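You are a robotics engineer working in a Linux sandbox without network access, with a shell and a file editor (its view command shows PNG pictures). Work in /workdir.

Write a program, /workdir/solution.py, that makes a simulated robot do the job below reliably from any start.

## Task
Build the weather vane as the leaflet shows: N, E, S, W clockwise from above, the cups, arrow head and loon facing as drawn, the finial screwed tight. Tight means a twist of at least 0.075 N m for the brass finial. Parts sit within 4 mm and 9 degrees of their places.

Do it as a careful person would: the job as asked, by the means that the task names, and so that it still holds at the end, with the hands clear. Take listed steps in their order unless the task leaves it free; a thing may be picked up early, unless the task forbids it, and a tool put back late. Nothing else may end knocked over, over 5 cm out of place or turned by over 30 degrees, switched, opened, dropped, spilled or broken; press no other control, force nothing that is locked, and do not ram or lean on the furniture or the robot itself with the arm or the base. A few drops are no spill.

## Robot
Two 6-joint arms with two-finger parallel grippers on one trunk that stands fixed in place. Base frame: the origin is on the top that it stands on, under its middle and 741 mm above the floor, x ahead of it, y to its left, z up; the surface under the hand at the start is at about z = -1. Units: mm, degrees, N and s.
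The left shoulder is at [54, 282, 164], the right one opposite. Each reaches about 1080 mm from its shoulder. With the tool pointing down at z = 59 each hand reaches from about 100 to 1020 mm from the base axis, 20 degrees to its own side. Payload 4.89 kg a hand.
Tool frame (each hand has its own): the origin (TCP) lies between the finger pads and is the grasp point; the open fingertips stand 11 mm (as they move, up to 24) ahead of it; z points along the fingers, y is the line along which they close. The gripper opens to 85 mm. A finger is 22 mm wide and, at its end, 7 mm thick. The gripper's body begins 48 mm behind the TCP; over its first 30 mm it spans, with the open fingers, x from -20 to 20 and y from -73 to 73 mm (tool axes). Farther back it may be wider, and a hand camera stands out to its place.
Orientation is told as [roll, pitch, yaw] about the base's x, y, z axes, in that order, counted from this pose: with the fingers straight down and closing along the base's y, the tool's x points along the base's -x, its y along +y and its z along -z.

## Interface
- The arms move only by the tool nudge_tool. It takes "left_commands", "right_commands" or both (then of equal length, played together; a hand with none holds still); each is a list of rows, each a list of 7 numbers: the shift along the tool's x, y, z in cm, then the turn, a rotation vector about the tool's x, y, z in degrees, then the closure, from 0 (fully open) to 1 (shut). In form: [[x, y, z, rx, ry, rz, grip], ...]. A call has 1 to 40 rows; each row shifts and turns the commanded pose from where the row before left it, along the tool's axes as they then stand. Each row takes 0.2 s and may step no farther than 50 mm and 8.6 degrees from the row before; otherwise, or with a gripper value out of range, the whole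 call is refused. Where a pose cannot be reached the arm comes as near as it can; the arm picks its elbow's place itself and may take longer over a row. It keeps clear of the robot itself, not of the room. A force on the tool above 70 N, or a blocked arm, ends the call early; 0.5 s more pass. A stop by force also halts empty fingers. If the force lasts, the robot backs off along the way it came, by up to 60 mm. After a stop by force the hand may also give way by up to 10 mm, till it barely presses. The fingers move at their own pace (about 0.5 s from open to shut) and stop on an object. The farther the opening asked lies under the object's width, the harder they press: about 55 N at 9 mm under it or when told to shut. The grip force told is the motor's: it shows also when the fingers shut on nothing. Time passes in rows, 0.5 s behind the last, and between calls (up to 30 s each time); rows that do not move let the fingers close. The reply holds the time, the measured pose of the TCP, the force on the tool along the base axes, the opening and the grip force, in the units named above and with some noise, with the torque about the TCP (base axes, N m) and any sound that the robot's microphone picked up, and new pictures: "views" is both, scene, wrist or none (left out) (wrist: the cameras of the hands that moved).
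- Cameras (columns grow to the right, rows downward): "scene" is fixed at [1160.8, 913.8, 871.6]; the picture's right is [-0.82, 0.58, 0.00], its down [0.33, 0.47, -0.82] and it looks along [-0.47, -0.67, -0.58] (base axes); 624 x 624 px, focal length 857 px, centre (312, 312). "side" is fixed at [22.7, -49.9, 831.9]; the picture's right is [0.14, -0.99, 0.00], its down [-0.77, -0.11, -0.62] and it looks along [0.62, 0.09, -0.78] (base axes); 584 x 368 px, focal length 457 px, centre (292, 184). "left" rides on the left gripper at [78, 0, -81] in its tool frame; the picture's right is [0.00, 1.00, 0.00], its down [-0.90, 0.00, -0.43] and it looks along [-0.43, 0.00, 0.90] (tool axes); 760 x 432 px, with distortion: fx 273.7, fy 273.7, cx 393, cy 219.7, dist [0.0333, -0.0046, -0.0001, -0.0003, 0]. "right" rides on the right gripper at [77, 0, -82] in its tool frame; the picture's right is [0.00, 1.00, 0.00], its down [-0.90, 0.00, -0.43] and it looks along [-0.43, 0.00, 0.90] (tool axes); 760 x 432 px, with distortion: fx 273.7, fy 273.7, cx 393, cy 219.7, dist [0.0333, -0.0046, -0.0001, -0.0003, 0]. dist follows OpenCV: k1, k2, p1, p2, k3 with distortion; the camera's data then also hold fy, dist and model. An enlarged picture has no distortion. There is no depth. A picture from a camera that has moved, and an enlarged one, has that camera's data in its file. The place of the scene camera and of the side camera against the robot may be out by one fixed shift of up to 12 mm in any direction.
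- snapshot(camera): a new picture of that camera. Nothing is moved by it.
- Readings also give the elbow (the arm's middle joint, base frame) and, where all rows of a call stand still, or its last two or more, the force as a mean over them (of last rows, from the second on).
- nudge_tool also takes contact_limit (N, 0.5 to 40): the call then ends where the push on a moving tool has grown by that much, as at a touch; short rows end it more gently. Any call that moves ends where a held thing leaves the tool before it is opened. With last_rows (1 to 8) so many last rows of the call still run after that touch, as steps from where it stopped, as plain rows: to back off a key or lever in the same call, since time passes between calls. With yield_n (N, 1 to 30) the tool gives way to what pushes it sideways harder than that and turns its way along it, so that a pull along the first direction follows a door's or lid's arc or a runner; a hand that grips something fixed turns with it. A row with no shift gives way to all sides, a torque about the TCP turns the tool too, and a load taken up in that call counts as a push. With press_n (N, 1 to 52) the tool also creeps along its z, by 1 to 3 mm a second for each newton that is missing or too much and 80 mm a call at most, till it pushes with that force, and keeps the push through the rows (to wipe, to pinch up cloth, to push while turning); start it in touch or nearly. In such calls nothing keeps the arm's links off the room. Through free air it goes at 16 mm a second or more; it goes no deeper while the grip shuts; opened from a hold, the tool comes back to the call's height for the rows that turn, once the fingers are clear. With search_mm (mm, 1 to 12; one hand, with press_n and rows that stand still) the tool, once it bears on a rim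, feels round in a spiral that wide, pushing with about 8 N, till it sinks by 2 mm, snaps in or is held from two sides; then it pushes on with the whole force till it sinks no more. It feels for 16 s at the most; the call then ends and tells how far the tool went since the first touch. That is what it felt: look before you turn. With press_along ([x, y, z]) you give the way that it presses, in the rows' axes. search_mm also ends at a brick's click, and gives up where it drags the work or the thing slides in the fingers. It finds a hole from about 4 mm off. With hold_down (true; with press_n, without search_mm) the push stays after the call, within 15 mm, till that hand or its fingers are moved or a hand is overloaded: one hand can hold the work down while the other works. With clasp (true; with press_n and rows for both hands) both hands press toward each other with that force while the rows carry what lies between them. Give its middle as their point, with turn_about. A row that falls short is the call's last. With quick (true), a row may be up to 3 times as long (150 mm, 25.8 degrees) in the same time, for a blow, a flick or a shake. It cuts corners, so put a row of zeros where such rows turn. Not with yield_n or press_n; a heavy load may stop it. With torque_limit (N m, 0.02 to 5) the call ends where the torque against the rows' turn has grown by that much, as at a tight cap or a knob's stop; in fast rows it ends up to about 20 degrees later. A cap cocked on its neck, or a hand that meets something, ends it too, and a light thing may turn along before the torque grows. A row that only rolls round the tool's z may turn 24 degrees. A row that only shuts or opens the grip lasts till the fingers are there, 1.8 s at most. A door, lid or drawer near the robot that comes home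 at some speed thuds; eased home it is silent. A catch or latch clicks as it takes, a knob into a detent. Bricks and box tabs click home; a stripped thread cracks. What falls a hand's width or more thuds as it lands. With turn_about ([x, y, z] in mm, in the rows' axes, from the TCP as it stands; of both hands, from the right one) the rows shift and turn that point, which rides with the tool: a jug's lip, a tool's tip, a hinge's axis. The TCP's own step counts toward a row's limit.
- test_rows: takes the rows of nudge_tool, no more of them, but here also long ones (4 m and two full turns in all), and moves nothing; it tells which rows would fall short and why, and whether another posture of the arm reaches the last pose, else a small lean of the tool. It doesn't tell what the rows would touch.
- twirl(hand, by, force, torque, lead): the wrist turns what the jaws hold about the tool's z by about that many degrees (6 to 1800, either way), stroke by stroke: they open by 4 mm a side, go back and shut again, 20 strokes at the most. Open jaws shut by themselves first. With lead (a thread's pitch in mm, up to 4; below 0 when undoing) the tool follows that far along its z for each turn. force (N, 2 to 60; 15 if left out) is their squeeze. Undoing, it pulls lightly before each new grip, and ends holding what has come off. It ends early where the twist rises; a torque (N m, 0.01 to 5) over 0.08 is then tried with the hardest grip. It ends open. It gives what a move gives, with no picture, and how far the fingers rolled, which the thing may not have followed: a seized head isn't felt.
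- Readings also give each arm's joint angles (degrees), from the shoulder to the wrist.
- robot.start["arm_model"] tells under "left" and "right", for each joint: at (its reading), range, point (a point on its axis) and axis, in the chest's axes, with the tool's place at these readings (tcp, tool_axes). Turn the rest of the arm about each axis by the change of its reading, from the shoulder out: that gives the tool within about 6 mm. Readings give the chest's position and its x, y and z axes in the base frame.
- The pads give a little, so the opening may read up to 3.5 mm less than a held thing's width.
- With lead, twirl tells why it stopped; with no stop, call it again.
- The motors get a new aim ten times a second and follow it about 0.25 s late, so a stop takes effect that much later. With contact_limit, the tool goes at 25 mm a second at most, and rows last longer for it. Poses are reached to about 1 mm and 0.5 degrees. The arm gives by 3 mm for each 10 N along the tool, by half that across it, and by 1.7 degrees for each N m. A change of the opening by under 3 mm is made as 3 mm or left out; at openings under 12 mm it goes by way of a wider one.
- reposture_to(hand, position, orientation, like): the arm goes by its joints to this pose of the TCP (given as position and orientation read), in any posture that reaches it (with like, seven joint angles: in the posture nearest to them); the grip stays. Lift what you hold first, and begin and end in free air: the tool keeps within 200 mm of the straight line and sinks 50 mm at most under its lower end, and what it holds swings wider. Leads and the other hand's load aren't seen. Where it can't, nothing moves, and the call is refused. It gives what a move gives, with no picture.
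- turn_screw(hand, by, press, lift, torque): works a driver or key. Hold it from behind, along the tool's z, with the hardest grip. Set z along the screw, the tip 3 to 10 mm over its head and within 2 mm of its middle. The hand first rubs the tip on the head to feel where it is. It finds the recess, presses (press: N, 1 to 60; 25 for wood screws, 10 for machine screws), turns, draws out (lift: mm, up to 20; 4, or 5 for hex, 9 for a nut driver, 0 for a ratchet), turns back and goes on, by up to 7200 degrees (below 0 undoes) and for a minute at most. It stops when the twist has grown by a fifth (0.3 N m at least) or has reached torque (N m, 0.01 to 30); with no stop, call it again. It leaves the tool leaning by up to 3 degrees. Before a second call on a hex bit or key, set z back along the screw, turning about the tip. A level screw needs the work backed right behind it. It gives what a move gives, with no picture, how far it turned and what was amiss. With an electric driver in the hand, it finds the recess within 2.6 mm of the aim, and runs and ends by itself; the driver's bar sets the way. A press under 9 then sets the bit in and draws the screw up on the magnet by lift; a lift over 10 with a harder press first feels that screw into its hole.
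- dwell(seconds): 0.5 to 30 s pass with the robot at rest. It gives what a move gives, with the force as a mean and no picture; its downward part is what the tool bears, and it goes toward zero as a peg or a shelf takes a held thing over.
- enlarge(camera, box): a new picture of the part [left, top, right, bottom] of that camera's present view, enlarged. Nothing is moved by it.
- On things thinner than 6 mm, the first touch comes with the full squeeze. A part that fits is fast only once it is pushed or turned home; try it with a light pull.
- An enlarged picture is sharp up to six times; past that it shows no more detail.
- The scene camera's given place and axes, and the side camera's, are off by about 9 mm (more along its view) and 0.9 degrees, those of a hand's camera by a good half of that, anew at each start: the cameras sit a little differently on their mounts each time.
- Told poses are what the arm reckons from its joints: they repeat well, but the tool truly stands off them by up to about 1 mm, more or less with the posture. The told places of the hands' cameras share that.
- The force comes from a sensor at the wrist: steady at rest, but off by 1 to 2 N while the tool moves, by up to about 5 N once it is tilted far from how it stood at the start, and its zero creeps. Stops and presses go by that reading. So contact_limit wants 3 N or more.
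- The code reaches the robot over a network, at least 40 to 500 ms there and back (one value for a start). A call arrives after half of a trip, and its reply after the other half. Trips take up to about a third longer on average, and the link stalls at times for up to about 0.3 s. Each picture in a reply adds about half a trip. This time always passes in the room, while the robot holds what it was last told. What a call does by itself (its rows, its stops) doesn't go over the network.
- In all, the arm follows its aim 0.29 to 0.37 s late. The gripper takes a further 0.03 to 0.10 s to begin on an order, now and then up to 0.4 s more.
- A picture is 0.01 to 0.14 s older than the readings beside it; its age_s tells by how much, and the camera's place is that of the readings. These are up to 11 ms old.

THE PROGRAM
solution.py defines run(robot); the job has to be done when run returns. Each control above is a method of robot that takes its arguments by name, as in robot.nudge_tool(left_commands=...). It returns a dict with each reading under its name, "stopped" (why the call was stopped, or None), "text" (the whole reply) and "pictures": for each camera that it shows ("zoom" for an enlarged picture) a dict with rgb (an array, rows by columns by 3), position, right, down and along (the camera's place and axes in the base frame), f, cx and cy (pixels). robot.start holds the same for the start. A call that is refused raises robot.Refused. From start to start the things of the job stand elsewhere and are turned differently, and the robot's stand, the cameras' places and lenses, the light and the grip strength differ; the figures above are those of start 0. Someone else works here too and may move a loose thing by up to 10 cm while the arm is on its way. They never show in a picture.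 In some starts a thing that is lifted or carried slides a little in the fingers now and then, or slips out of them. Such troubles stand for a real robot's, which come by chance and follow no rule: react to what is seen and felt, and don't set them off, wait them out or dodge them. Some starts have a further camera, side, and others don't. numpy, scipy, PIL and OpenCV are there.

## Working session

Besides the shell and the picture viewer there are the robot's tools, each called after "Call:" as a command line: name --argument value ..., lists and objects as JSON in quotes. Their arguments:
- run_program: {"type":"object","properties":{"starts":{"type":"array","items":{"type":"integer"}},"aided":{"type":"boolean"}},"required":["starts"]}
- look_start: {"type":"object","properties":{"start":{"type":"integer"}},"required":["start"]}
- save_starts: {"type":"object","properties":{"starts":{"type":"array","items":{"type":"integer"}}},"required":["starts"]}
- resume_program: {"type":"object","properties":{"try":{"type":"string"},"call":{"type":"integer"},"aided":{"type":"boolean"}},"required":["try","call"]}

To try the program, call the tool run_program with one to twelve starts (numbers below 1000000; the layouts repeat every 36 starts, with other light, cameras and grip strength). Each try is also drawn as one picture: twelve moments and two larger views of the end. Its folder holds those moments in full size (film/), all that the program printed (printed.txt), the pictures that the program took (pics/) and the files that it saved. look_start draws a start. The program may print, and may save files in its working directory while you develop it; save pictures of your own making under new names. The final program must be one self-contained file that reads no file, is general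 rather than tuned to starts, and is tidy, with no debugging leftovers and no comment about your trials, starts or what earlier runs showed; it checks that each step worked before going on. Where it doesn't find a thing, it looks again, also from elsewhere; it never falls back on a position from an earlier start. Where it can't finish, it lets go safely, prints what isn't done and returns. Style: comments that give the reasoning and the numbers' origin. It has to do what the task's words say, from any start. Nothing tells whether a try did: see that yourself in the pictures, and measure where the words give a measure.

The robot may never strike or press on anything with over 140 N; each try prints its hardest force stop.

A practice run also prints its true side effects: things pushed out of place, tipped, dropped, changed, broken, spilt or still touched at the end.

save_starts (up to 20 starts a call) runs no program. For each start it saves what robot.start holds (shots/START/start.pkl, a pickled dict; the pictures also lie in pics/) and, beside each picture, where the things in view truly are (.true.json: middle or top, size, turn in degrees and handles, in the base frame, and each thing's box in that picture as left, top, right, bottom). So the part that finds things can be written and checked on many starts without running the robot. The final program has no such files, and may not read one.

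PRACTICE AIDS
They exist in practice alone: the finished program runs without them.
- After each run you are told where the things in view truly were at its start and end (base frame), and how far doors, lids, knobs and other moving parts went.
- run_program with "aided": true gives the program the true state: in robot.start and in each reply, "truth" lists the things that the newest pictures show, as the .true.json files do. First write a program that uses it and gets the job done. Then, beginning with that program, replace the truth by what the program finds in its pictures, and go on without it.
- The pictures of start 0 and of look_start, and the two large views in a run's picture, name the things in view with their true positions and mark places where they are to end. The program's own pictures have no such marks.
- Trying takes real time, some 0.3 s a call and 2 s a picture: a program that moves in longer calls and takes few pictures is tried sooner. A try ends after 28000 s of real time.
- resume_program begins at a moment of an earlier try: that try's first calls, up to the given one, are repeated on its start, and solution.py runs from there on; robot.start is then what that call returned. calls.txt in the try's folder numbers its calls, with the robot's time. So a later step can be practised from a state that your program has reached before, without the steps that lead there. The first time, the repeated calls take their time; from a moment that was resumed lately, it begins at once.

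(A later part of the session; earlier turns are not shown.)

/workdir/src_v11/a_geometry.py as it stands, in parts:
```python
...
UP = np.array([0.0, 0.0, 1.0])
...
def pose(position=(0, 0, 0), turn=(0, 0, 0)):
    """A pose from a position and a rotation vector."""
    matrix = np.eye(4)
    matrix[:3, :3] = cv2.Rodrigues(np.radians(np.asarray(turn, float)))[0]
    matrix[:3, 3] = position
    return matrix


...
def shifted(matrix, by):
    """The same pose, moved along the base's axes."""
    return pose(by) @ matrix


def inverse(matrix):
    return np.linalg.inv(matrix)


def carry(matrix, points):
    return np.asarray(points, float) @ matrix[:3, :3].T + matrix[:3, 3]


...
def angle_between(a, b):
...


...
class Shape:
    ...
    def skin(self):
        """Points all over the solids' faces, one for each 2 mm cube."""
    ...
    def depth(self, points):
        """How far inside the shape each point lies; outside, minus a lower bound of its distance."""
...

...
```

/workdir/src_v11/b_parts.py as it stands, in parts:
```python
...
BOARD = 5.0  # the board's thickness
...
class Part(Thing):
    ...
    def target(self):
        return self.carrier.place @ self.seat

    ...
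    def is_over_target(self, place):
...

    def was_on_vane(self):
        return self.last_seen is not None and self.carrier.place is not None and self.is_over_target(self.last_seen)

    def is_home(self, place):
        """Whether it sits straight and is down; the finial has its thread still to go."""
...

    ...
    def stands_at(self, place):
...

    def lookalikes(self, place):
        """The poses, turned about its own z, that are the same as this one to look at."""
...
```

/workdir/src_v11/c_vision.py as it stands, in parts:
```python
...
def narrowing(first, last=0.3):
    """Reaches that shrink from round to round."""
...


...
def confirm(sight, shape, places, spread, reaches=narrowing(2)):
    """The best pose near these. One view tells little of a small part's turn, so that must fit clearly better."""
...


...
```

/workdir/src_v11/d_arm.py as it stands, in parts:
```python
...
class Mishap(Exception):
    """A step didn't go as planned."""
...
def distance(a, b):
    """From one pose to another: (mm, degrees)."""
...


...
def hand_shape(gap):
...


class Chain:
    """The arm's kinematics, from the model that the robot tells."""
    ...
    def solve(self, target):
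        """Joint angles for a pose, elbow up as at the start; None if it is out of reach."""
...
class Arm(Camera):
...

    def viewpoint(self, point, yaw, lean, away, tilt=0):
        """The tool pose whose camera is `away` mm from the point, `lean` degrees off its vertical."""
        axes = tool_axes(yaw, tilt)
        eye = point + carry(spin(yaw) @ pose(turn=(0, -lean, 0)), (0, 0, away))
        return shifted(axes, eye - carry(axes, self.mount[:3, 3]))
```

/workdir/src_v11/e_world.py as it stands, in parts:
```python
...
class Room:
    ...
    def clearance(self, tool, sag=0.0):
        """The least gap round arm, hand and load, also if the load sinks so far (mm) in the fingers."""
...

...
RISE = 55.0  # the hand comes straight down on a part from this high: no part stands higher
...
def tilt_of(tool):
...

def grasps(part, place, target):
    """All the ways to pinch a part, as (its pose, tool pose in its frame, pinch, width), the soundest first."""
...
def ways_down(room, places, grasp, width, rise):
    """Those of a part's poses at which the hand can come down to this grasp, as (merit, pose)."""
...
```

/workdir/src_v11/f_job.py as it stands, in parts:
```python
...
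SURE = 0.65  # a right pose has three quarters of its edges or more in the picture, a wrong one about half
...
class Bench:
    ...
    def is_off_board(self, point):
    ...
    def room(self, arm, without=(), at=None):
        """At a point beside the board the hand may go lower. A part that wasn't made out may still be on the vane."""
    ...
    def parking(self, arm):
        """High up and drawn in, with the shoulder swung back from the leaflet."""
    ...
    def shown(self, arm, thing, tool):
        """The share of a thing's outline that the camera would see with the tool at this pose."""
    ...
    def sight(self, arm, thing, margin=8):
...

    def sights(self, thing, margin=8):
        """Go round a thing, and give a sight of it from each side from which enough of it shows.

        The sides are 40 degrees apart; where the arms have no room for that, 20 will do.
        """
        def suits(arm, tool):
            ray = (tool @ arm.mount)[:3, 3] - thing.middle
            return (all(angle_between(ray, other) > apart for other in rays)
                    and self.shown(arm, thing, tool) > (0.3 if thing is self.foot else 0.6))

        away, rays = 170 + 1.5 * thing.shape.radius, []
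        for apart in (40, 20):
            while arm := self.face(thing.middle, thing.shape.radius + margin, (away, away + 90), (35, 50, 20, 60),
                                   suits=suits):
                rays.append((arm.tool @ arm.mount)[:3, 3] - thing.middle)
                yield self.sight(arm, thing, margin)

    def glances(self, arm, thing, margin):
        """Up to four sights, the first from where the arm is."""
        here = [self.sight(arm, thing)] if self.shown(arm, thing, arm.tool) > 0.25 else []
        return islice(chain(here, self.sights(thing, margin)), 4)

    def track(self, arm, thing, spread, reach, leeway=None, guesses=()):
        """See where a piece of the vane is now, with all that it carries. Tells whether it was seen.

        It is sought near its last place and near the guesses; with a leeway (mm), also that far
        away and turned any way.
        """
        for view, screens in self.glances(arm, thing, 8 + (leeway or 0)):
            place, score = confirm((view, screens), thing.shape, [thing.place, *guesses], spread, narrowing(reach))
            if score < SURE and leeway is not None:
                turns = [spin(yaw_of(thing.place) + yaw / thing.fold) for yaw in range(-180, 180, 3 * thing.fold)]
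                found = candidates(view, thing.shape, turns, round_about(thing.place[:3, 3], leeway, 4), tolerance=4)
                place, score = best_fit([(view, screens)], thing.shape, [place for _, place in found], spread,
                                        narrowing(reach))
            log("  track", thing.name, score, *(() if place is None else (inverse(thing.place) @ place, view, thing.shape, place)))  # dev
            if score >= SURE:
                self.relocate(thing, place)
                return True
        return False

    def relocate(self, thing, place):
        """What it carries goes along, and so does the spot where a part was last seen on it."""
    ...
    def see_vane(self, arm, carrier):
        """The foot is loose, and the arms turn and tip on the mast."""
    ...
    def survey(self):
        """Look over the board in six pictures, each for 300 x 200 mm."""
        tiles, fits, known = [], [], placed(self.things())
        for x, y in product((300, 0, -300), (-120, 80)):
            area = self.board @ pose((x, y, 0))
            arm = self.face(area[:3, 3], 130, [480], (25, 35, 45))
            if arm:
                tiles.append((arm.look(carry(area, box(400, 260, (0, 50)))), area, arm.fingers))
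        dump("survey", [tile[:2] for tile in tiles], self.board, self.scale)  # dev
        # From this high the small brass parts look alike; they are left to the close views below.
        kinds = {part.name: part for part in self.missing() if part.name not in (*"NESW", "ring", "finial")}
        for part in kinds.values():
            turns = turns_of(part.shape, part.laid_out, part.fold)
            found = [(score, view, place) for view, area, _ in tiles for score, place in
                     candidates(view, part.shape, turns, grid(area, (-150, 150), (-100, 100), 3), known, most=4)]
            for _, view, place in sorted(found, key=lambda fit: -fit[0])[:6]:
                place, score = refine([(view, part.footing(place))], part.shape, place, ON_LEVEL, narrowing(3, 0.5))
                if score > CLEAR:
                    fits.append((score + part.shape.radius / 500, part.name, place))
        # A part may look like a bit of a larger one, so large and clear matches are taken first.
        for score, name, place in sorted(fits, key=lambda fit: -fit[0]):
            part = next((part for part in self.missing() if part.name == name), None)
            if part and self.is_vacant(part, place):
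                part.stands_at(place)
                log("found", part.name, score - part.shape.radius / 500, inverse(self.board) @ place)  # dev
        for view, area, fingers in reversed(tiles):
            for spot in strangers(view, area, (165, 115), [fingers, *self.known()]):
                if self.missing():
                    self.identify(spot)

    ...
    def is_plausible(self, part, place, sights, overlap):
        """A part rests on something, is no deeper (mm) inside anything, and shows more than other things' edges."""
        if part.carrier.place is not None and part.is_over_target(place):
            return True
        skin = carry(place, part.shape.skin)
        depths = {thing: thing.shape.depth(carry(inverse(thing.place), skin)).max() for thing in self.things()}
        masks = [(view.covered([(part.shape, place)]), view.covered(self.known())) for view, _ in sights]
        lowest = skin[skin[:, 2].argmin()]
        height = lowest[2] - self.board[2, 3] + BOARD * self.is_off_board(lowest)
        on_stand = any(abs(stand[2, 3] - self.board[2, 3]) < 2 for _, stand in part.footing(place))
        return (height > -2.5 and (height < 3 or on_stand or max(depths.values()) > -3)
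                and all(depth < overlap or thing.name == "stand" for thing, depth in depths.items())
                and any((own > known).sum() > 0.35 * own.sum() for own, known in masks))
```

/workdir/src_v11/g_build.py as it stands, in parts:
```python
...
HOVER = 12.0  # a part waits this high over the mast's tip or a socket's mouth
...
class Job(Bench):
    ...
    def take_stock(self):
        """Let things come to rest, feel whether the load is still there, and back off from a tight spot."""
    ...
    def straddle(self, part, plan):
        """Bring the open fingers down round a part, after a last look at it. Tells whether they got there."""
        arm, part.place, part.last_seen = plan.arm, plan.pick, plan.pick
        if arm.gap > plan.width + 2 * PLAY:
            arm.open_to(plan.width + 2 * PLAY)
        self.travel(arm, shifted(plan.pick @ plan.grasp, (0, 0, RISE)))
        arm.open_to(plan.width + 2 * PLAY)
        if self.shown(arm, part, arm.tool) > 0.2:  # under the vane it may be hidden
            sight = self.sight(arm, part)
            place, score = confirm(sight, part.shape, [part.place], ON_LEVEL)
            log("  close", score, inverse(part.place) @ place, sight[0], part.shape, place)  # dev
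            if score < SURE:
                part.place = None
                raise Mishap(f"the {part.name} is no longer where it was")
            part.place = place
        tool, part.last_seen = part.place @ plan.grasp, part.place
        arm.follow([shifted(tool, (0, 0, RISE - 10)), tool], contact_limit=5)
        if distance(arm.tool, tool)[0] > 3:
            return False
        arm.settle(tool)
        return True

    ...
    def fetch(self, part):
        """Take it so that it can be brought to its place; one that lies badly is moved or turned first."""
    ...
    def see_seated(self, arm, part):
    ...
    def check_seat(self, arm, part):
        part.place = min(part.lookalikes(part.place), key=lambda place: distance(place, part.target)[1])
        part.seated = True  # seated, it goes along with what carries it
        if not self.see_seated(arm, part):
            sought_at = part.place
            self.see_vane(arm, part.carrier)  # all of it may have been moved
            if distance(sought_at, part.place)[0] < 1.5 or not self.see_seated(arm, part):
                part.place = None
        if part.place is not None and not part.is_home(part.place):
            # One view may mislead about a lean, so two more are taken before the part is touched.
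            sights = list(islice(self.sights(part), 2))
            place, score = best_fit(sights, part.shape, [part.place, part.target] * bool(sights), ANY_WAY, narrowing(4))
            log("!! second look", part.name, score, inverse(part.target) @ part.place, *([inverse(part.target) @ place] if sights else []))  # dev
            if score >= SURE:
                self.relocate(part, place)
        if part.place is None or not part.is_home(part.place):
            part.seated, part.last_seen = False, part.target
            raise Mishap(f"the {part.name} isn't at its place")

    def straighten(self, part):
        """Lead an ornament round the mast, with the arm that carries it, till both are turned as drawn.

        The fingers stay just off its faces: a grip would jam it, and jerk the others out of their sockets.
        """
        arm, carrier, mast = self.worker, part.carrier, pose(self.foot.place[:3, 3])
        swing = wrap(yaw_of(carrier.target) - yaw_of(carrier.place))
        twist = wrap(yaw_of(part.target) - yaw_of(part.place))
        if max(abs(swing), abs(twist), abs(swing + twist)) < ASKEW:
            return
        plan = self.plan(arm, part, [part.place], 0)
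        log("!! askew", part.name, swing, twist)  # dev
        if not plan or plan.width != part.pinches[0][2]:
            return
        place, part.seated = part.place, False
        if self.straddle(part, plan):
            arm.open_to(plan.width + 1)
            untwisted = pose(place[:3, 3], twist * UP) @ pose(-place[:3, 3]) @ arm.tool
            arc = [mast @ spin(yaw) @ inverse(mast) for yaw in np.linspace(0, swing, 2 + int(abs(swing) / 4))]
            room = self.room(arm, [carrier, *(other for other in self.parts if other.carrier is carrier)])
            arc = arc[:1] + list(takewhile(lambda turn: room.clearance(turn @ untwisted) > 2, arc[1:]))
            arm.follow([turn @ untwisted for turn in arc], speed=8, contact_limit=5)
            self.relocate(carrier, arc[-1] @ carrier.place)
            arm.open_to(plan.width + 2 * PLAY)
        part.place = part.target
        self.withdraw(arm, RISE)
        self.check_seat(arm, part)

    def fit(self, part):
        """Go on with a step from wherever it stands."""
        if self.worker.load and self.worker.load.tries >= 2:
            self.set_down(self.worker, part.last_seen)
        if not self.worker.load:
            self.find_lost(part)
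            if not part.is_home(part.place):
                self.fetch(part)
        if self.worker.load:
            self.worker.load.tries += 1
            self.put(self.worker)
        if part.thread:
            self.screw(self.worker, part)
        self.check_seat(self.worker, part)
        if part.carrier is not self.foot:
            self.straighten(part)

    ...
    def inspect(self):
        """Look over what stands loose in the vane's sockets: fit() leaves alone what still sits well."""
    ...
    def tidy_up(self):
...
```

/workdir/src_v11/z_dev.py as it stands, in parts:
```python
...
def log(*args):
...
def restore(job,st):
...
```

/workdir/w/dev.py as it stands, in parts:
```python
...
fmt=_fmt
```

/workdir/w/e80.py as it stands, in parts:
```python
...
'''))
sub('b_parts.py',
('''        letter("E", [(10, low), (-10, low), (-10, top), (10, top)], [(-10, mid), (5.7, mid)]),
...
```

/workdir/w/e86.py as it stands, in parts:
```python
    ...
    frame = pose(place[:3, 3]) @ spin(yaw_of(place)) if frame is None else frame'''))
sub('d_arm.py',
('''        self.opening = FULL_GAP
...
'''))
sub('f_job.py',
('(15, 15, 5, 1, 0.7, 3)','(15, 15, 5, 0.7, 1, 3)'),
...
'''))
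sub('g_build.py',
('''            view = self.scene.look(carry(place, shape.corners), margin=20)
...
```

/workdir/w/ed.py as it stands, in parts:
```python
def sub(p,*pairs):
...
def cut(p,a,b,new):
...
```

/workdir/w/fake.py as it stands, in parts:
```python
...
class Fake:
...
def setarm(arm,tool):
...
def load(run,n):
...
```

View /workdir/w/o.png

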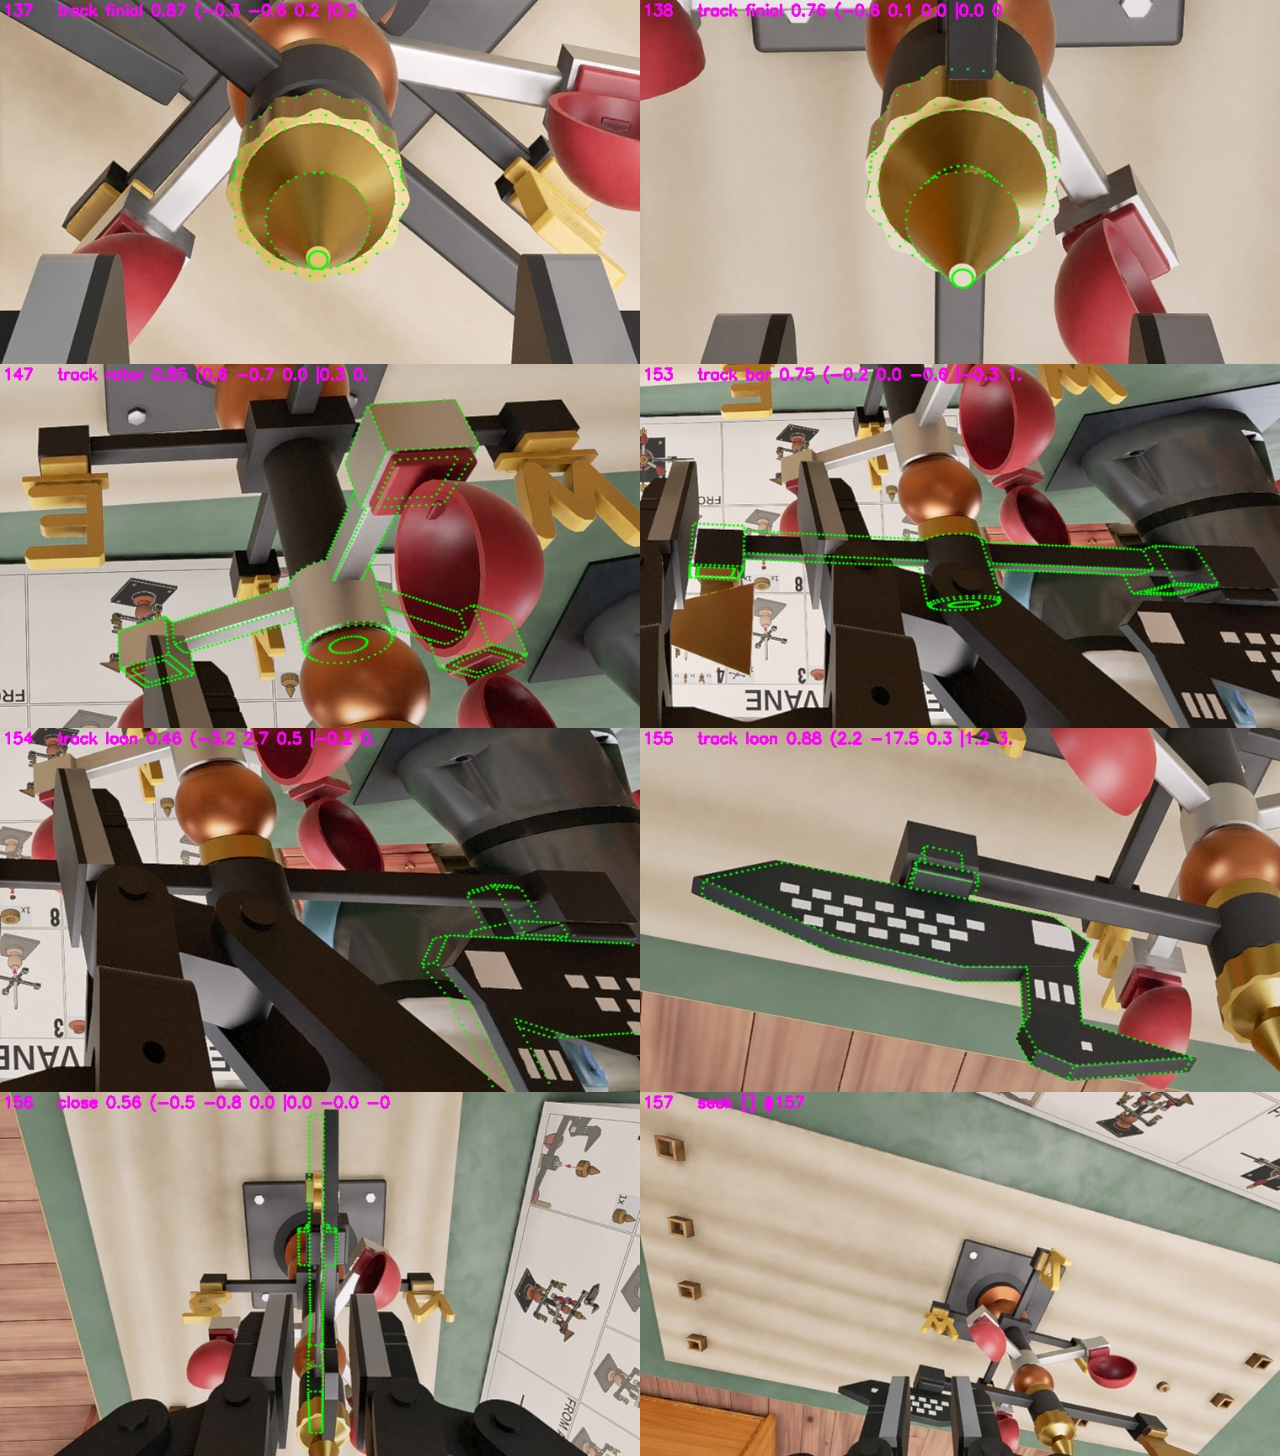

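```bash
cd /workdir/w && cat > t80.py <<'E'
from fake import *
import json
for n in ('17_885','17_910','17_913','17_947','17_953'):
    st=pickle.load(open(f'/workdir/runs/039_start290/state{n}.pkl','rb'))
    j=Job(Fake(290%36)); restore(j,st)
    for a,(m,o,t),g in zip(j.arms,st['arms'],st['gaps']): a.chain=Chain(st['start']['arm_model'][a.name],st['start']['chest position']); a.tool=t; a.angles=a.chain.solve(t); a.gap=g
    a=j.right; print(n,fmt(inverse(j.board)@a.tool),fmt(a.tool),a.angles,a.gap, 'clear',j.room(a).clearance(a.tool) if a.angles is not None else None)
print(a.chain.range)
E
python3 t80.py; sed -n '900,914p' ../runs/039_start290/calls.txt | tr '\n' ';'; echo; awk '/^plan finial/{p=1} /finial/{q=1} q' ../runs/039_start285/log.txt | grep -n 'finial\|!!\|push\|seek\|room' | cut -c1-190 | head -70
```

```text
17_885 (-84.8 -0.7 291.6 |178.2 -2.6 178.8) (424.1 -212.8 298.4 |178.2 -2.6 -105.4) [ 11.89 -10.76 106.13  92.58  91.49 -62.63] 16.4 clear 20.0
17_910 (-139.3 22.9 230.4 |-177.4 20.5 -175.7) (387.8 -259.8 237.2 |-177.4 20.5 -99.9) [-10.81 -28.3  129.91 104.04  69.49 -89.99] 16.7 clear 19.91002437770986
17_913 (-94.4 54.5 282.4 |-179.8 2.1 104.8) (368.2 -208.5 289.2 |-179.8 2.1 -179.4) [ 13.92 -20.49 115.55  97.06  90.68  13.32] 16.7 clear 20.0
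17_947 (-73.3 83.7 249.3 |178.1 36.8 103.5) (345.1 -180.9 256.1 |178.1 36.8 179.3) [ 29.41 -30.22 140.69 144.2  105.77  24.68] 16.7 clear 20.0
17_953 (-57.9 87.9 224.1 |-177.5 36.4 144.0) (344.8 -164.9 230.9 |-177.5 36.4 -140.2) [ 11.61 -36.26 146.74 144.52  75.99 -23.06] 18.0 clear 20.0
[[-170.  170.]
 [ -95.  112.]
 [   2.  164.]
 [ -66.  273.]
 [-170.  170.]
 [-175.  175.]]
900 1581.0 s enlarge;901 1611.3 s test_rows;902 1616.7 s nudge_tool;903 1617.0 s test_rows;904 1620.3 s nudge_tool;905 1620.5 s enlarge;906 1621.5 s test_rows;907 1624.6 s nudge_tool;908 1624.8 s enlarge;909 1627.1 s test_rows;910 1634.8 s nudge_tool;911 1638.5 s dwell;912 1638.8 s test_rows;913 1643.1 s nudge_tool;914 1646.8 s dwell;
1:  identify finial [0.93 0.75] (-132.8 -81.1 -2.0 |0.4 -0.0 -100.8) #12
2:  identify finial [0.93 0.75] (-132.8 -81.1 -2.0 |0.4 -0.0 -100.8) #13
68:  free 0.77 0.86 (0.9 -0.0 -2.5 |-0.3 -4.2 0.2) !! slid #43
92:!! the right arm was stopped: stopped in row 15 (right hand): the held thing left the tool; the commanded pose is now the measured one
94:!! lost at (-237.0 1.8 98.7 |0.1 -0.2 73.6)
95:  seek [[-256.0, 7.0]] #54
105:  free 0.76 0.82 (0.3 0.4 -0.9 |-1.6 0.3 0.5) !! slid #62
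125:room left -21.14 74.87
131:!! the fingers missed the rotor
133:  seek [[113.0, 66.0] [152.0, 69.0] [177.0, 84.0] [84.0, 84.0]] #72
252:  free 0.83 0.88 (-1.4 0.6 1.2 |-0.8 0.3 -0.1) !! slid #128
259:room right -30.38 92.61
262:plan finial right
263:plan finial right
264:plan finial right
265:plan finial right
266:plan finial right
267:plan finial right
268:plan finial right
269:room left -29.22 74.87
272:plan finial left
273:plan finial left
274:plan finial left
275:plan finial left
276:plan finial left
277:plan finial left
278:plan finial left
279:!! there is no way to bring the finial to its place
281:  seek [] #133
282:  seek [[-132.0, -81.0]] #134
283:  identify finial [0.89] (-133.4 -81.1 -2.1 |-0.9 -0.3 -97.5) #135
284:  identify finial [0.89] (-133.4 -81.1 -2.1 |-0.9 -0.3 -97.5) #136
285:room right -30.11 92.61
288:plan finial right
289:plan finial right
290:plan finial right
291:plan finial right
292:plan finial right
293:plan finial right
294:plan finial right
295:room left -31.41 74.87
298:plan finial left
299:plan finial left
300:plan finial left
301:plan finial left
302:plan finial left
303:plan finial left
304:plan finial left
305:!! there is no way to bring the finial to its place
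307:  seek [] #139
308:  seek [[-133.0, -82.0]] #140
309:  identify finial [0.90] (-133.2 -81.1 -2.2 |-0.5 -0.4 -98.5) #141
310:  identify finial [0.90] (-133.2 -81.1 -2.2 |-0.5 -0.4 -98.5) #142
311:room right -29.82 92.61
314:plan finial right
315:plan finial right
316:plan finial right
317:plan finial right
318:plan finial right
319:plan finial right
320:plan finial right
321:room left -29.56 74.87
324:plan finial left
325:plan finial left
326:plan finial left
327:plan finial left
328:plan finial left
329:plan finial left
330:plan finial left
331:!! there is no way to bring the finial to its place
```

```bash
cd /workdir/w && grep -h 'plan finial.*tilts' ../runs/03[459]_*/log.txt | cut -c1-90 | awk '{print $3,$5,$6,$10,$12,$14}' | sort -k4 | tr '\n' ';'; echo; grep -h 'identify finial' ../runs/03[459]_*/log.txt | sed 's/.*(\(.*\)|.*/\1/' | awk '{print $3}' | sort -n | uniq -c | tr '\n' ';'; cat > t84.py <<'E'
from fake import *
def loadst(d,n):
    st=pickle.load(open(f'/workdir/runs/{d}/state{n}.pkl','rb'))
    j=Job(Fake(int(d.split('start')[1])%36)); restore(j,st)
    for a,(m,o,t),g in zip(j.arms,st['arms'],st['gaps']): a.chain=Chain(st['start']['arm_model'][a.name],st['start']['chest position']); a.tool=t; a.angles=a.chain.solve(t); a.gap=g; a.reaches=lambda p:True
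    return j
if __name__=='__main__':
    n=sorted(glob.glob('/workdir/runs/039_start285/state17_*'))[0].split('state')[1][:-4]
    j=loadst('039_start285',n); f=j.parts[-1]; a=j.right
    print('\nscale',j.scale,fmt(inverse(j.board)@f.place),'bar',fmt(inverse(j.board)@j.parts[14].place),'loon',fmt(inverse(j.board)@j.parts[15].place))
    setarm(j.left,j.parking(j.left))
    room=j.room(a,[f,j.leaflet],f.middle); T=f.lookalikes(f.target@pose(f.thread*UP))
    for place,grasp,pinch,width in grasps(f,f.place,T[0]):
        if pinch[0]==0 and pinch[2]<18: continue
        itself=carry(inverse(grasp),f.shape.skin); low=carry(place@grasp,hand_shape(round(width)).corners)[:,2].min()-room.level
        dep=hand_shape(round(width+2.5)).depth(itself).max()
        if low>0.3 and (place@grasp)[2,0]>-0.1: print('tilt %.0f'%tilt_of(place@grasp),pinch,'low %.1f dep %.1f'%(low,dep),len(list(ways_down(room,T,grasp,width,HOVER))),len(list(ways_down(room,f.lookalikes(place),grasp,width,RISE+15))))
E
python3 t84.py | head -40
```

```text
right 0.38 0.04 22.50 [8.0, 21.53];right 0.58 0.03 22.52 [7.0, 21.03];right 0.13 0.04 22.58 [-0.0, 21.02];right 0.46 0.02 22.64 [-0.0, 21.02];right 5.23 5.00 22.64 [0.0, 21.02];right 4.90 5.00 22.70 [0.0, 21.02];right 5.28 5.04 22.70 [0.0, 21.02];right 5.39 4.98 22.78 [-8.0, 21.51];right 0.45 0.03 22.88 [8.0, 21.51];right 5.23 4.98 22.98 [7.0, 21.0];right 10.31 10.03 23.00 [-7.0, 21.0];right 5.11 5.04 23.03 [-7.0, 21.0];right 5.53 4.97 23.05 [9.0, 22.0];right 5.35 4.95 23.06 [0.0, 21.0];right 0.17 0.02 23.06 [7.0, 21.0];right 5.39 5.03 23.11 [-9.0, 22.0];right 5.29 5.02 23.12 [-7.0, 20.99];right 4.64 5.02 23.33 [9.0, 21.98];right 4.58 4.99 23.47 [-0.0, 20.98];right 10.13 9.98 23.52 [-8.0, 21.47];right 10.17 10.02 23.54 [-9.0, 21.97];right 4.95 4.96 23.54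 [0.0, 20.97];right 10.14 10.02 23.57 [-7.0, 20.97];right 5.12 4.98 23.57 [-7.0, 20.97];left 20.08 20.02 23.60 [-8.0, 21.47];right 9.65 10.00 23.65 [-7.0, 20.96];right 9.83 9.99 23.67 [-7.0, 20.96];right 9.86 10.02 23.70 [-8.0, 21.46];right 4.88 5.01 23.76 [-7.0, 20.96];right 5.15 5.01 23.84 [-7.0, 20.95];right 9.84 10.00 23.85 [-7.0, 20.95];right 10.07 9.99 23.86 [0.0, 20.95];right 10.45 9.98 24.19 [-8.0, 21.43];right 0.44 0.03 24.20 [-0.0, 20.93];right 10.41 10.00 24.20 [-7.0, 20.93];right 9.79 10.04 24.24 [-9.0, 21.93];right 10.05 10.02 24.30 [-7.0, 20.93];
      2 -2.2;      2 -2.1;      4 -2.0;      2 -1.6;      2 -1.5;      6 -1.4;      2 -1.3;      6 -1.1;      2 -1.0;      4 -0.9;      6 -0.8;      2 -0.7;      8 -0.6;      6 -0.4;      6 -0.3;      4 -0.2;      6 -0.1;      2 -0.0;      6 0.1;      4 0.2;      2 0.6;Traceback (most recent call last):
  File "/workdir/w/t84.py", line 10, in <module>
    print('\nscale',j.scale,fmt(inverse(j.board)@f.place),'bar',fmt(inverse(j.board)@j.parts[14].place),'loon',fmt(inverse(j.board)@j.parts[15].place))
                                ~~~~~~~~~~~~~~~~^~~~~~~~
ValueError: matmul: Input operand 1 does not have enough dimensions (has 0, gufunc core with signature (n?,k),(k,m?)->(n?,m?) requires 1)
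```

```bash
cd /workdir && cat > w/e87.py <<'E'
from ed import *
sub('b_parts.py',
('''        return self.last_seen is not None and self.carrier.place is not None and self.is_over_target(self.last_seen)
''','''        return (self.last_seen is not None and self.carrier.place is not None
                and (self.is_over_target(self.last_seen) or distance(self.last_seen, self.target)[0] < 40))
'''))
sub('f_job.py',
('''    def sights(self, thing, margin=8):
        """Go round a thing, and give a sight of it from each side from which enough of it shows.

        The sides are 40 degrees apart; where the arms have no room for that, 20 will do.
        """
        def suits(arm, tool):
            ray = (tool @ arm.mount)[:3, 3] - thing.middle
            return (all(angle_between(ray, other) > apart for other in rays)
                    and self.shown(arm, thing, tool) > (0.3 if thing is self.foot else 0.6))

        away, rays = 170 + 1.5 * thing.shape.radius, []
''','''    def sides(self, thing, margin=8, rays=()):
        """Go round a thing, halting at each side from which enough of it shows. Tells which arm is there.

        The sides are 40 degrees apart, also from the given rays; where the arms have no room for that, 20 will do.
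        """
        def suits(arm, tool):
            return (all(angle_between(arm.ray(thing, tool), other) > apart for other in rays)
                    and self.shown(arm, thing, tool) > (0.3 if thing is self.foot else 0.6))

        away = 170 + 1.5 * thing.shape.radius
'''),
('''                rays.append((arm.tool @ arm.mount)[:3, 3] - thing.middle)
                yield self.sight(arm, thing, margin)
''','''                rays += (arm.ray(thing, arm.tool),)
                yield arm

    def sights(self, thing, margin):
        return (self.sight(arm, thing, margin) for arm in self.sides(thing, margin))
'''),
('''        """Up to four sights, the first from where the arm is."""
        here = [self.sight(arm, thing)] if self.shown(arm, thing, arm.tool) > 0.25 else []
''','''        """Up to four sights. The first is from where the arm is, unless that is too low to tell turns."""
        is_steep = angle_between(arm.ray(thing, arm.tool), UP) < 62
        here = [self.sight(arm, thing)] if is_steep and self.shown(arm, thing, arm.tool) > 0.25 else []
'''),
('''        away and turned any way.
        """
        for view, screens in self.glances(arm, thing, 8 + (leeway or 0)):
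            place, score = confirm((view, screens), thing.shape, [thing.place, *guesses], spread, narrowing(reach))
''','''        away and turned any way. A move beyond its play (12 mm) has to be borne out by a second view.
        """
        likely, corners = [thing.place, *guesses], thing.shape.corners
        for view, screens in self.glances(arm, thing, 8 + (leeway or 0)):
            place, score = confirm((view, screens), thing.shape, likely, spread, narrowing(reach))
'''),
('''            if score >= SURE:
                self.relocate(thing, place)
                return True
        return False

    def relocate''','''            if score < SURE:
                continue
            if any(np.linalg.norm(carry(place - other, corners), axis=1).max() < 12 for other in likely):
                self.relocate(thing, place)
                return True
            likely.append(place)
        return False

    def relocate'''),
('''            part.stands_at(place)

    def lie_of''','''            part.stands_at(shifted(place, max(-self.height_of(part, place) - 0.5, 0) * UP))  # out of the table

    def height_of(self, part, place):
        """Of its lowest point, over the board or the table beside it."""
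        lowest = min(carry(place, part.shape.corners), key=lambda corner: corner[2])
        return lowest[2] - self.board[2, 3] + BOARD * self.is_off_board(lowest)

    def lie_of'''),
('''        lowest = skin[skin[:, 2].argmin()]
        height = lowest[2] - self.board[2, 3] + BOARD * self.is_off_board(lowest)
''','''        height = self.height_of(part, place)
'''))
sub('d_arm.py',
('''    def viewpoint(self''','''    def ray(self, thing, tool):
        """From a thing to the camera, with the tool at this pose."""
        return (tool @ self.mount)[:3, 3] - thing.middle

    def viewpoint(self'''))
cut('g_build.py','''        if not self.see_seated(arm, part):
            sought_at''','''    def straighten''','''        if self.see_seated(arm, part) and part.is_home(part.place):
            return
        # One view may mislead, or all of it may have been moved: so it is seen anew, from another side.
        log("!! second look", part.name)  # dev
        arm = next(self.sides(part.carrier, rays=(arm.ray(part.carrier, arm.tool),)), arm)
        self.see_vane(arm, part.carrier)
        if not self.see_seated(arm, part):
            part.place = None
        if part.place is None or not part.is_home(part.place):
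            part.seated, part.last_seen = False, part.target
            raise Mishap(f"the {part.name} isn't at its place")

''')
E
cd w && python3 e87.py && cd .. && grep -n -A4 "^def carry" src/a_geometry.py; cat > w/x10.py <<'E'
def resumed(job):
    job.take_stock()
    job.parts[15].seated=True
    job.inspect()
    for p in job.parts: log(p.name, inverse(p.target)@p.place)
    job.tidy_up()
E
python3 build.py 039_start290 17_879 w/x10.py
```

```text
49:def carry(matrix, points):
50-    return np.asarray(points, float) @ matrix[:3, :3].T + matrix[:3, 3]
51-
52-
53-def turn_of(matrix):
resume at call 879 /workdir/runs/039_start290/state17_879.pkl
2301 lines dev
```

Call:
resume_program --try "039_start290" --call 879

```text
start 290: the program crashed; ended at 1637 s after 49 calls; force stops 0; side effects: wv loon is still touched; picture: runs/040_start290/film.png
truly, at the start (base frame, mm): weather vane foot middle [445.0, -131.0, 120.0], turned 76.0 degrees; copper rain skirt middle [517.0, -442.0, 16.0], turned 76.0 degrees; large copper ball middle [539.0, -356.0, 25.0], turned 76.0 degrees; compass cross middle [359.0, -311.0, 13.0], turned 121.0 degrees; mast sleeve middle [451.0, -405.0, 31.0], turned 76.0 degrees; cup rotor middle [456.0, 79.0, 17.0], turned 76.0 degrees; small copper ball middle [559.0, 42.0, 19.0], turned 76.0 degrees; brass thrust ring middle [581.0, 128.0, 18.0], turned 76.0 degrees; vane bar middle [597.0, -169.0, 17.0], turned 76.0 degrees; north letter middle [352.0, -496.0, 34.0], turned 76.0 degrees; east letter middle [504.0, -534.0, 34.0], turned 76.0 degrees; south letter middle [428.0, -515.0, 34.0], turned 76.0 degrees; west letter middle [276.0, -477.0, 34.0], turned 76.0 degrees; wind cup middle [465.0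, 258.0, 34.0], turned 76.0 degrees; wind cup middle [536.0, 240.0, 34.0], turned 76.0 degrees; wind cup middle [607.0, 222.0, 34.0], turned 76.0 degrees
truly, at the end (base frame, mm): weather vane foot middle [444.0, -131.0, 120.0], turned 75.0 degrees; copper rain skirt middle [444.0, -131.0, 38.0], turned 84.0 degrees; large copper ball middle [444.0, -132.0, 66.0], turned 99.0 degrees; compass cross middle [444.0, -131.0, 91.0], turned 74.0 degrees; mast sleeve middle [444.0, -131.0, 123.0], turned 107.0 degrees; cup rotor middle [456.0, -135.0, 158.0], turned 74.0 degrees; small copper ball middle [444.0, -132.0, 181.0], turned 53.0 degrees; brass thrust ring middle [444.0, -131.0, 198.0], turned 38.0 degrees; vane bar middle [444.0, -131.0, 213.0], turned -107.0 degrees; north letter middle [369.0, -109.0, 112.0], turned 165.0 degrees; east letter middle [466.0, -56.0, 112.0], turned 74.0 degrees; south letter middle [519.0, -153.0, 112.0], turned -16.0 degrees; west letter middle [423.0, -206.0, 112.0], turned -106.0 degrees; wind cup middle [432.0, -74.0, 174.0], turned 104.0 degrees; wind cup middle [401.0, -171.0, 174.0], turned -136.0 degrees; wind cup middle [500.0, -149.0, 174.0], turned -16.0 degrees
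Trying again, since the loon is no longer where it was.
Traceback (most recent call last):
  File "solution.py", line 2292, in run
    resumed(job)
    ~~~~~~~^^^^^
  File "solution.py", line 2299, in resumed
    job.inspect()
    ~~~~~~~~~~~^^
  File "solution.py", line 2185, in inspect
    self.persist(self.fit, part, tries=6)
    ~~~~~~~~~~~~^^^^^^^^^^^^^^^^^^^^^^^^^
  File "solution.py", line 1715, in persist
    return action(*arguments)
  File "solution.py", line 2155, in fit
    self.put(self.worker)
    ~~~~~~~~^^^^^^^^^^^^^
  File "solution.py", line 2009, in put
    self.see_vane(arm, part.carrier)
    ~~~~~~~~~~~~~^^^^^^^^^^^^^^^^^^^
  File "solution.py", line 1396, in see_vane
    if not self.track(arm, self.foot, ON_LEVEL, 4, 120):
           ~~~~~~~~~~^^^^^^^^^^^^^^^^^^^^^^^^^^^^^^^^^^
  File "solution.py", line 1350, in track
    self.relocate(thing, place)
    ~~~~~~~~~~~~~^^^^^^^^^^^^^^
  File "solution.py", line 1363, in relocate
    part.place = move @ part.place
                 ~~~~~^~~~~~~~~~~~
ValueError: matmul: Input operand 1 does not have enough dimensions (has 0, gufunc core with signature (n?,k),(k,m?)->(n?,m?) requires 1)
```

```bash
cd /workdir && python3 - <<'E'
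import sys; sys.path.insert(0,'w')
from ed import *
sub('g_build.py',('''            if not part.is_home(part.place):
                self.fetch(part)''','''            if not (part.seated or part.is_home(part.place)):
                self.fetch(part)'''))
E
cut -c1-150 runs/040_start290/log.txt | tail -14; python3 build.py 039_start290 17_879 w/x10.py
```

```text
  track rotor 0.87 (-0.2 -0.0 0.1 |0.0 0.2 -0.0) #111
  track cup 0.94 (0.6 0.3 0.1 |1.1 -1.8 0.0) #112
  track rotor 0.87 (-0.1 0.0 0.1 |0.0 0.0 0.0) #113
  track cup 0.88 (0.9 0.7 0.2 |-0.6 -2.0 -0.0) #114
plan loon right tilts 3.29 0.10 cam 0.05 width 4.86 pinch [0.0, 0.0, 11.28]
  close 0.65 (0.0 -1.0 0.0 |0.0 -0.0 -0.2) #115
!! the loon is no longer where it was
== call 907 t 1605.50 cpu 16.50 wall 2246.02
  identify loon [0.89] (-87.9 4.5 212.5 |0.2 2.7 -1.8) #116
  identify loon [0.89] (-87.9 4.5 212.5 |0.2 2.7 -1.8) #117
plan loon right tilts 2.69 0.10 cam 0.05 width 4.86 pinch [0.0, 0.0, 11.28]
  close 0.91 (-0.7 -0.4 -0.0 |0.0 -0.0 -0.2) #118
  shut 4.70 4.86 (0.5 0.3 0.4 |-0.1 0.3 0.1) [0.3, 1.1, 1.1]
  track foot 0.89 (-0.3 0.6 0.0 |0.0 -0.0 -0.6) #119
resume at call 879 /workdir/runs/039_start290/state17_879.pkl
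2301 lines dev
```

Call:
resume_program --try "039_start290" --call 879

```text
start 290: the program ran to its end; ended at 1603 s after 31 calls; force stops 0; side effects: none; picture: runs/041_start290/film.png
truly, at the start (base frame, mm): weather vane foot middle [445.0, -131.0, 120.0], turned 76.0 degrees; copper rain skirt middle [517.0, -442.0, 16.0], turned 76.0 degrees; large copper ball middle [539.0, -356.0, 25.0], turned 76.0 degrees; compass cross middle [359.0, -311.0, 13.0], turned 121.0 degrees; mast sleeve middle [451.0, -405.0, 31.0], turned 76.0 degrees; cup rotor middle [456.0, 79.0, 17.0], turned 76.0 degrees; small copper ball middle [559.0, 42.0, 19.0], turned 76.0 degrees; brass thrust ring middle [581.0, 128.0, 18.0], turned 76.0 degrees; vane bar middle [597.0, -169.0, 17.0], turned 76.0 degrees; north letter middle [352.0, -496.0, 34.0], turned 76.0 degrees; east letter middle [504.0, -534.0, 34.0], turned 76.0 degrees; south letter middle [428.0, -515.0, 34.0], turned 76.0 degrees; west letter middle [276.0, -477.0, 34.0], turned 76.0 degrees; wind cup middle [465.0, 258.0, 34.0], turned 76.0 degrees; wind cup middle [536.0, 240.0, 34.0], turned 76.0 degrees; wind cup middle [607.0, 222.0, 34.0], turned 76.0 degrees
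truly, at the end (base frame, mm): weather vane foot middle [444.0, -131.0, 120.0], turned 75.0 degrees; copper rain skirt middle [444.0, -131.0, 38.0], turned 84.0 degrees; large copper ball middle [444.0, -132.0, 66.0], turned 99.0 degrees; compass cross middle [444.0, -131.0, 91.0], turned 74.0 degrees; mast sleeve middle [444.0, -131.0, 123.0], turned 107.0 degrees; cup rotor middle [456.0, -135.0, 158.0], turned 74.0 degrees; small copper ball middle [444.0, -132.0, 181.0], turned 53.0 degrees; brass thrust ring middle [444.0, -131.0, 198.0], turned 38.0 degrees; vane bar middle [444.0, -131.0, 213.0], turned -107.0 degrees; north letter middle [369.0, -109.0, 112.0], turned 165.0 degrees; east letter middle [466.0, -56.0, 112.0], turned 74.0 degrees; south letter middle [519.0, -153.0, 112.0], turned -16.0 degrees; west letter middle [423.0, -206.0, 112.0], turned -106.0 degrees; wind cup middle [432.0, -74.0, 174.0], turned 104.0 degrees; wind cup middle [401.0, -171.0, 174.0], turned -136.0 degrees; wind cup middle [500.0, -149.0, 174.0], turned -16.0 degrees
```

```bash
cd /workdir; cut -c1-150 runs/041_start290/log.txt | tail -30 | head -16; sed -n 1,200p w/sim.py | cut -c1-200 | head -90
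```

```text
  track W 0.87 (1.2 1.6 -0.1 |-0.9 0.1 0.0) #108
  track rotor 0.85 (-0.1 -0.6 0.1 |0.2 -0.0 0.0) #109
  track cup 0.84 (-1.2 -0.0 -0.2 |-0.5 1.9 -0.5) #110
  track rotor 0.87 (0.0 -0.0 0.0 |-0.1 -0.1 0.0) #111
  track cup 0.95 (2.2 1.5 -0.3 |0.6 -1.5 0.0) #112
  track rotor 0.91 (-1.2 0.6 -0.5 |-0.2 -1.4 -0.2) #113
  track cup 0.97 (0.8 0.7 0.2 |-1.0 -2.6 -0.0) #114
  track bar 0.90 (-2.0 0.7 -0.6 |-0.1 3.3 10.2) #115
  track bar 0.89 (-2.3 0.6 -0.3 |-0.1 2.2 11.0) #116
  track loon 0.95 (1.2 17.3 0.0 |-0.9 -2.1 -11.8) #117
  track bar 0.95 (-0.2 0.1 0.3 |-0.0 -0.0 0.0) #118
  track arrow 0.92 (2.9 -0.2 0.2 |-0.6 -1.9 -0.1) #119
skirt (0.5 -0.7 0.5 |0.0 0.1 0.0)
large ball (-0.5 -0.8 0.3 |-0.1 0.1 -0.0)
cross (0.0 0.6 0.3 |0.2 0.5 -1.9)
N (0.1 -0.2 0.0 |0.0 0.2 0.0)
"""Offline stand-in: python3 sim.py LAYOUT [seed=..] [slip=p] [move=p] [slide=p] [only=name,..] [from=N]"""
import os
os.environ['OMP_NUM_THREADS']=os.environ['OPENBLAS_NUM_THREADS']='1'
import sys,pickle,glob,time,traceback,shutil
sys.path.insert(0,'/workdir/w')
for f in sorted(glob.glob('/workdir/src/[a-z]_*.py')): exec(compile(open(f).read(),f,'exec'))
cv2.setNumThreads(1)
from tab import truth
Lf=pickle.load(open('/workdir/w/leaf36.pkl','rb'))
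LAY={'bar':[(0,-156,0)],'cross':[(-196,40,-45)],'rotor':[(205.5,53.8,-90)],'sleeve':[(-264,-73,0)],'loon':[(323,-156,0)],'skirt':[(-284,-146,0)],
 'large ball':[(-196,-146,0)],'small ball':[(196,-68.5,0)],'finial':[(-136,-83,0)],'ring':[(284,-68,0)],'arrow':[(196,-156,0)],'cup':[(381,-68,0),(381,5,0),(381,78,0)]}
COL={'hole':(12,8,8),'foot':(70,70,75),'leaflet':(225,225,215),'stand':(120,85,50),'skirt':(190,95,55),'large ball':(190,95,55),'small ball':(190,95,55),'cup':(190,95,55),
 'cross':(60,60,60),'rotor':(60,60,60),'bar':(60,60,60),'sleeve':(60,60,60),'loon':(60,60,60),'board':(190,180,160)}
class T:
    def __init__(s,name,shape,place,part=None): s.name,s.shape,s.place,s.part,s.on=name,shape,place,part,None
_faces={}
def faces(shape):
    if id(shape) not in _faces:
        out=[]
        for so in shape.solids:
            h=ConvexHull(so); out.append((so,h.simplices,h.equations))
        _faces[id(shape)]=(shape,out)
    return _faces[id(shape)][1]
def render(items,cam,f,c,size,rng,k=2):
    W,H=size[0]*k,size[1]*k; f=f*k; c=np.array(c)*k-0.5
    img=np.empty((H,W,3),np.uint8); img[:]=(70,110,85); Z=np.zeros((H,W),np.float32)
    for name,shape,place in items:
        M=inverse(cam)@place; col=np.array(COL.get(name,(170,120,20)),float)
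        for ns,(so,tri,eq) in enumerate(faces(shape)):
            if name=='foot': col=np.array([(90,90,95),(30,30,30),(70,70,70),(130,130,130),(50,50,50),(235,235,240)][min(ns,5)],float)
            P=carry(M,so)
            if P[:,2].min()<8: continue
            px=c+f*P[:,:2]/P[:,2:]
            lo=np.maximum(np.floor(px.min(0)).astype(int),0); hi=np.minimum(np.ceil(px.max(0)).astype(int)+1,(W,H))
            if (hi<=lo).any(): continue
            n=eq[:,:3]@M[:3,:3].T; d=(n*P[tri[:,0]]).sum(1); fr=np.flatnonzero(d<0)
            ids=np.zeros((hi[1]-lo[1],hi[0]-lo[0]),np.uint16); q=np.round((px-lo)*16).astype(np.int32)
            for j in fr: cv2.fillConvexPoly(ids,q[tri[j]],int(j)+1,8,4)
            yy,xx=np.nonzero(ids); j=ids[yy,xx]-1; yy+=lo[1]; xx+=lo[0]
            a=(n/d[:,None]).astype(np.float32)
            iz=np.clip(a[j,0]*((xx-c[0])/f)+a[j,1]*((yy-c[1])/f)+a[j,2],1/P[:,2].max(),1/P[:,2].min())
            m=iz>Z[yy,xx]; yy,xx,j=yy[m],xx[m],j[m]; Z[yy,xx]=iz[m]
            sh=0.6+0.45*(eq[:,:3]@place[:3,:3].T)@unit(np.array([.3,.5,.8]))
            img[yy,xx]=np.clip(sh[:,None]*col,0,255).astype(np.uint8)[j]
    img=cv2.GaussianBlur(cv2.resize(img,tuple(size),interpolation=cv2.INTER_AREA),(0,0),0.8)
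    return np.clip(img+rng.integers(-3,4,img.shape,dtype=np.int16),0,255).astype(np.uint8)
TIP=[0]
class Sim:
    class Refused(Exception): pass
    def __init__(s,i,seed=0,slip=0,move=0,slide=0,only=None):
        s.rng=rng=np.random.default_rng([i,seed]); s.p=dict(slip=slip,move=move,slide=slide); s.only=only
        s.start=pickle.load(open(f'/workdir/shots/{i}/start.pkl','rb'))
        F,sc,P,_=Lf[i]; s.sc=sc; s.F=F; s.z=F[2,3]; s.t=0
        P=pose((*P[:2,3],s.z-5))@spin(yaw_of(P)); s.home=P
        s.foot=T('foot',Shape(foot_solids(),scale=sc,step=2),F); s.leaf=T('leaflet',Shape(leaflet_solids(),step=6),P)
        s.board=[('board',Shape([box((x,x+60),(y,y+55),(-5,0)) for x in range(-420,420,60) for y in range(-200,130,55)],scale=sc/.96,step=100),F)]
        s.things=[s.foot,s.leaf]; lay={k:list(v) for k,v in LAY.items()}
        for n,y in zip(rng.permutation(list('NESW')),(-155.5,-77.5,1,79)): lay[n]=[(-376.5,y,0)]
        cs=[Thing('foot',None)]
        for d,(_,c,seat) in zip(designs(),steps()):
            p=Part(d,sc,next(t for t in cs if t.name==c),seat); cs.append(p)
            x,y,a=lay[d.name].pop(); base=F@pose(np.array((x,y,0))*sc/.973)@spin(a)
            s.things.append(T(d.name,p.shape,base@p.laid_out,p))
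            s.things[-1].holes=d.rims and Shape([np.vstack([r-n,r+.15*n]) for r,n in d.rims],scale=sc)
            if p.stand: s.things.append(T('stand',p.stand.shape,base))
        s.arms={}
        for side in('left','right'):
            a=Arm(s,side); a.chain.allowed=a.chain.range.copy(); a.err=pose(rng.normal(0,3,3),rng.normal(0,.3,3)); a.held=None; a.tw=0.; a.fz=0; s.arms[side]=a
        s.scene=Camera(s,'scene'); s.scene.err=pose(rng.normal(0,7,3),rng.normal(0,.6,3))
        s.turned=0; s.hits={}; s.moved=set(); s.events=[]
    def note(s,*a):
        log('## SIM',*a); s.events.append(' '.join(_fmt(x) for x in a))
    def reply(s,stopped=None,**k):
        r=dict(stopped=stopped,text='',time_s=s.t,**k)
        for side,a in s.arms.items():
            ang=np.zeros(7); ang[a.chain.joints]=a.angles
            r.update({side+'_position':a.tool[:3,3].copy(),side+'_orientation':Rotation.from_matrix((a.tool@STRAIGHT_DOWN)[:3,:3]).as_euler('xyz',True),
              side+'_finger_gap':a.gap,side+'_ft_force':s.rng.normal(0,.3,3)+(0,0,a.fz),side+'_torque':s.rng.normal(0,.012,3)+(0,0,a.tw),side+'_joint angles':ang})
        return r
    def dwell(s,seconds): s.t+=seconds; return s.reply()
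    def enlarge(s,camera,box):
        a=s.arms.get(camera,s.scene); L=a.lens; l,t,r,b=box; H,W=L['rgb'].shape[:2]; assert 0<=l<r<=W and 0<=t<b<=H,box
        k=W/(r-l); f=L['f']*k; c=((L['cx']-l)*k,(L['cy']-t)*k); size=(W,round((b-t)*k)); cam=a.tool@a.mount
        items=s.board+[(t.name,t.shape,t.place) for t in s.things]+[('bar',(fingers_shape if h is a else hand_shape)(round(h.gap)),h.tool) for h in s.arms.values()]
        items+=[('hole',t.holes,t.place) for t in s.things if getattr(t,'holes',0)]
        s.t+=.5
        return s.reply(pictures={'zoom':dict(rgb=render(items,cam@a.err,f,c,size,s.rng),position=cam[:3,3],right=cam[:3,0],down=cam[:3,1],along=cam[:3,2],f=f,cx=c[0],cy=c[1])})
    def test_rows(s,**k):
        (key,rows),=k.items(); a=s.arms[key.split('_')[0]]; tool=a.tool; assert len(rows)<=40
        for r in rows:
```

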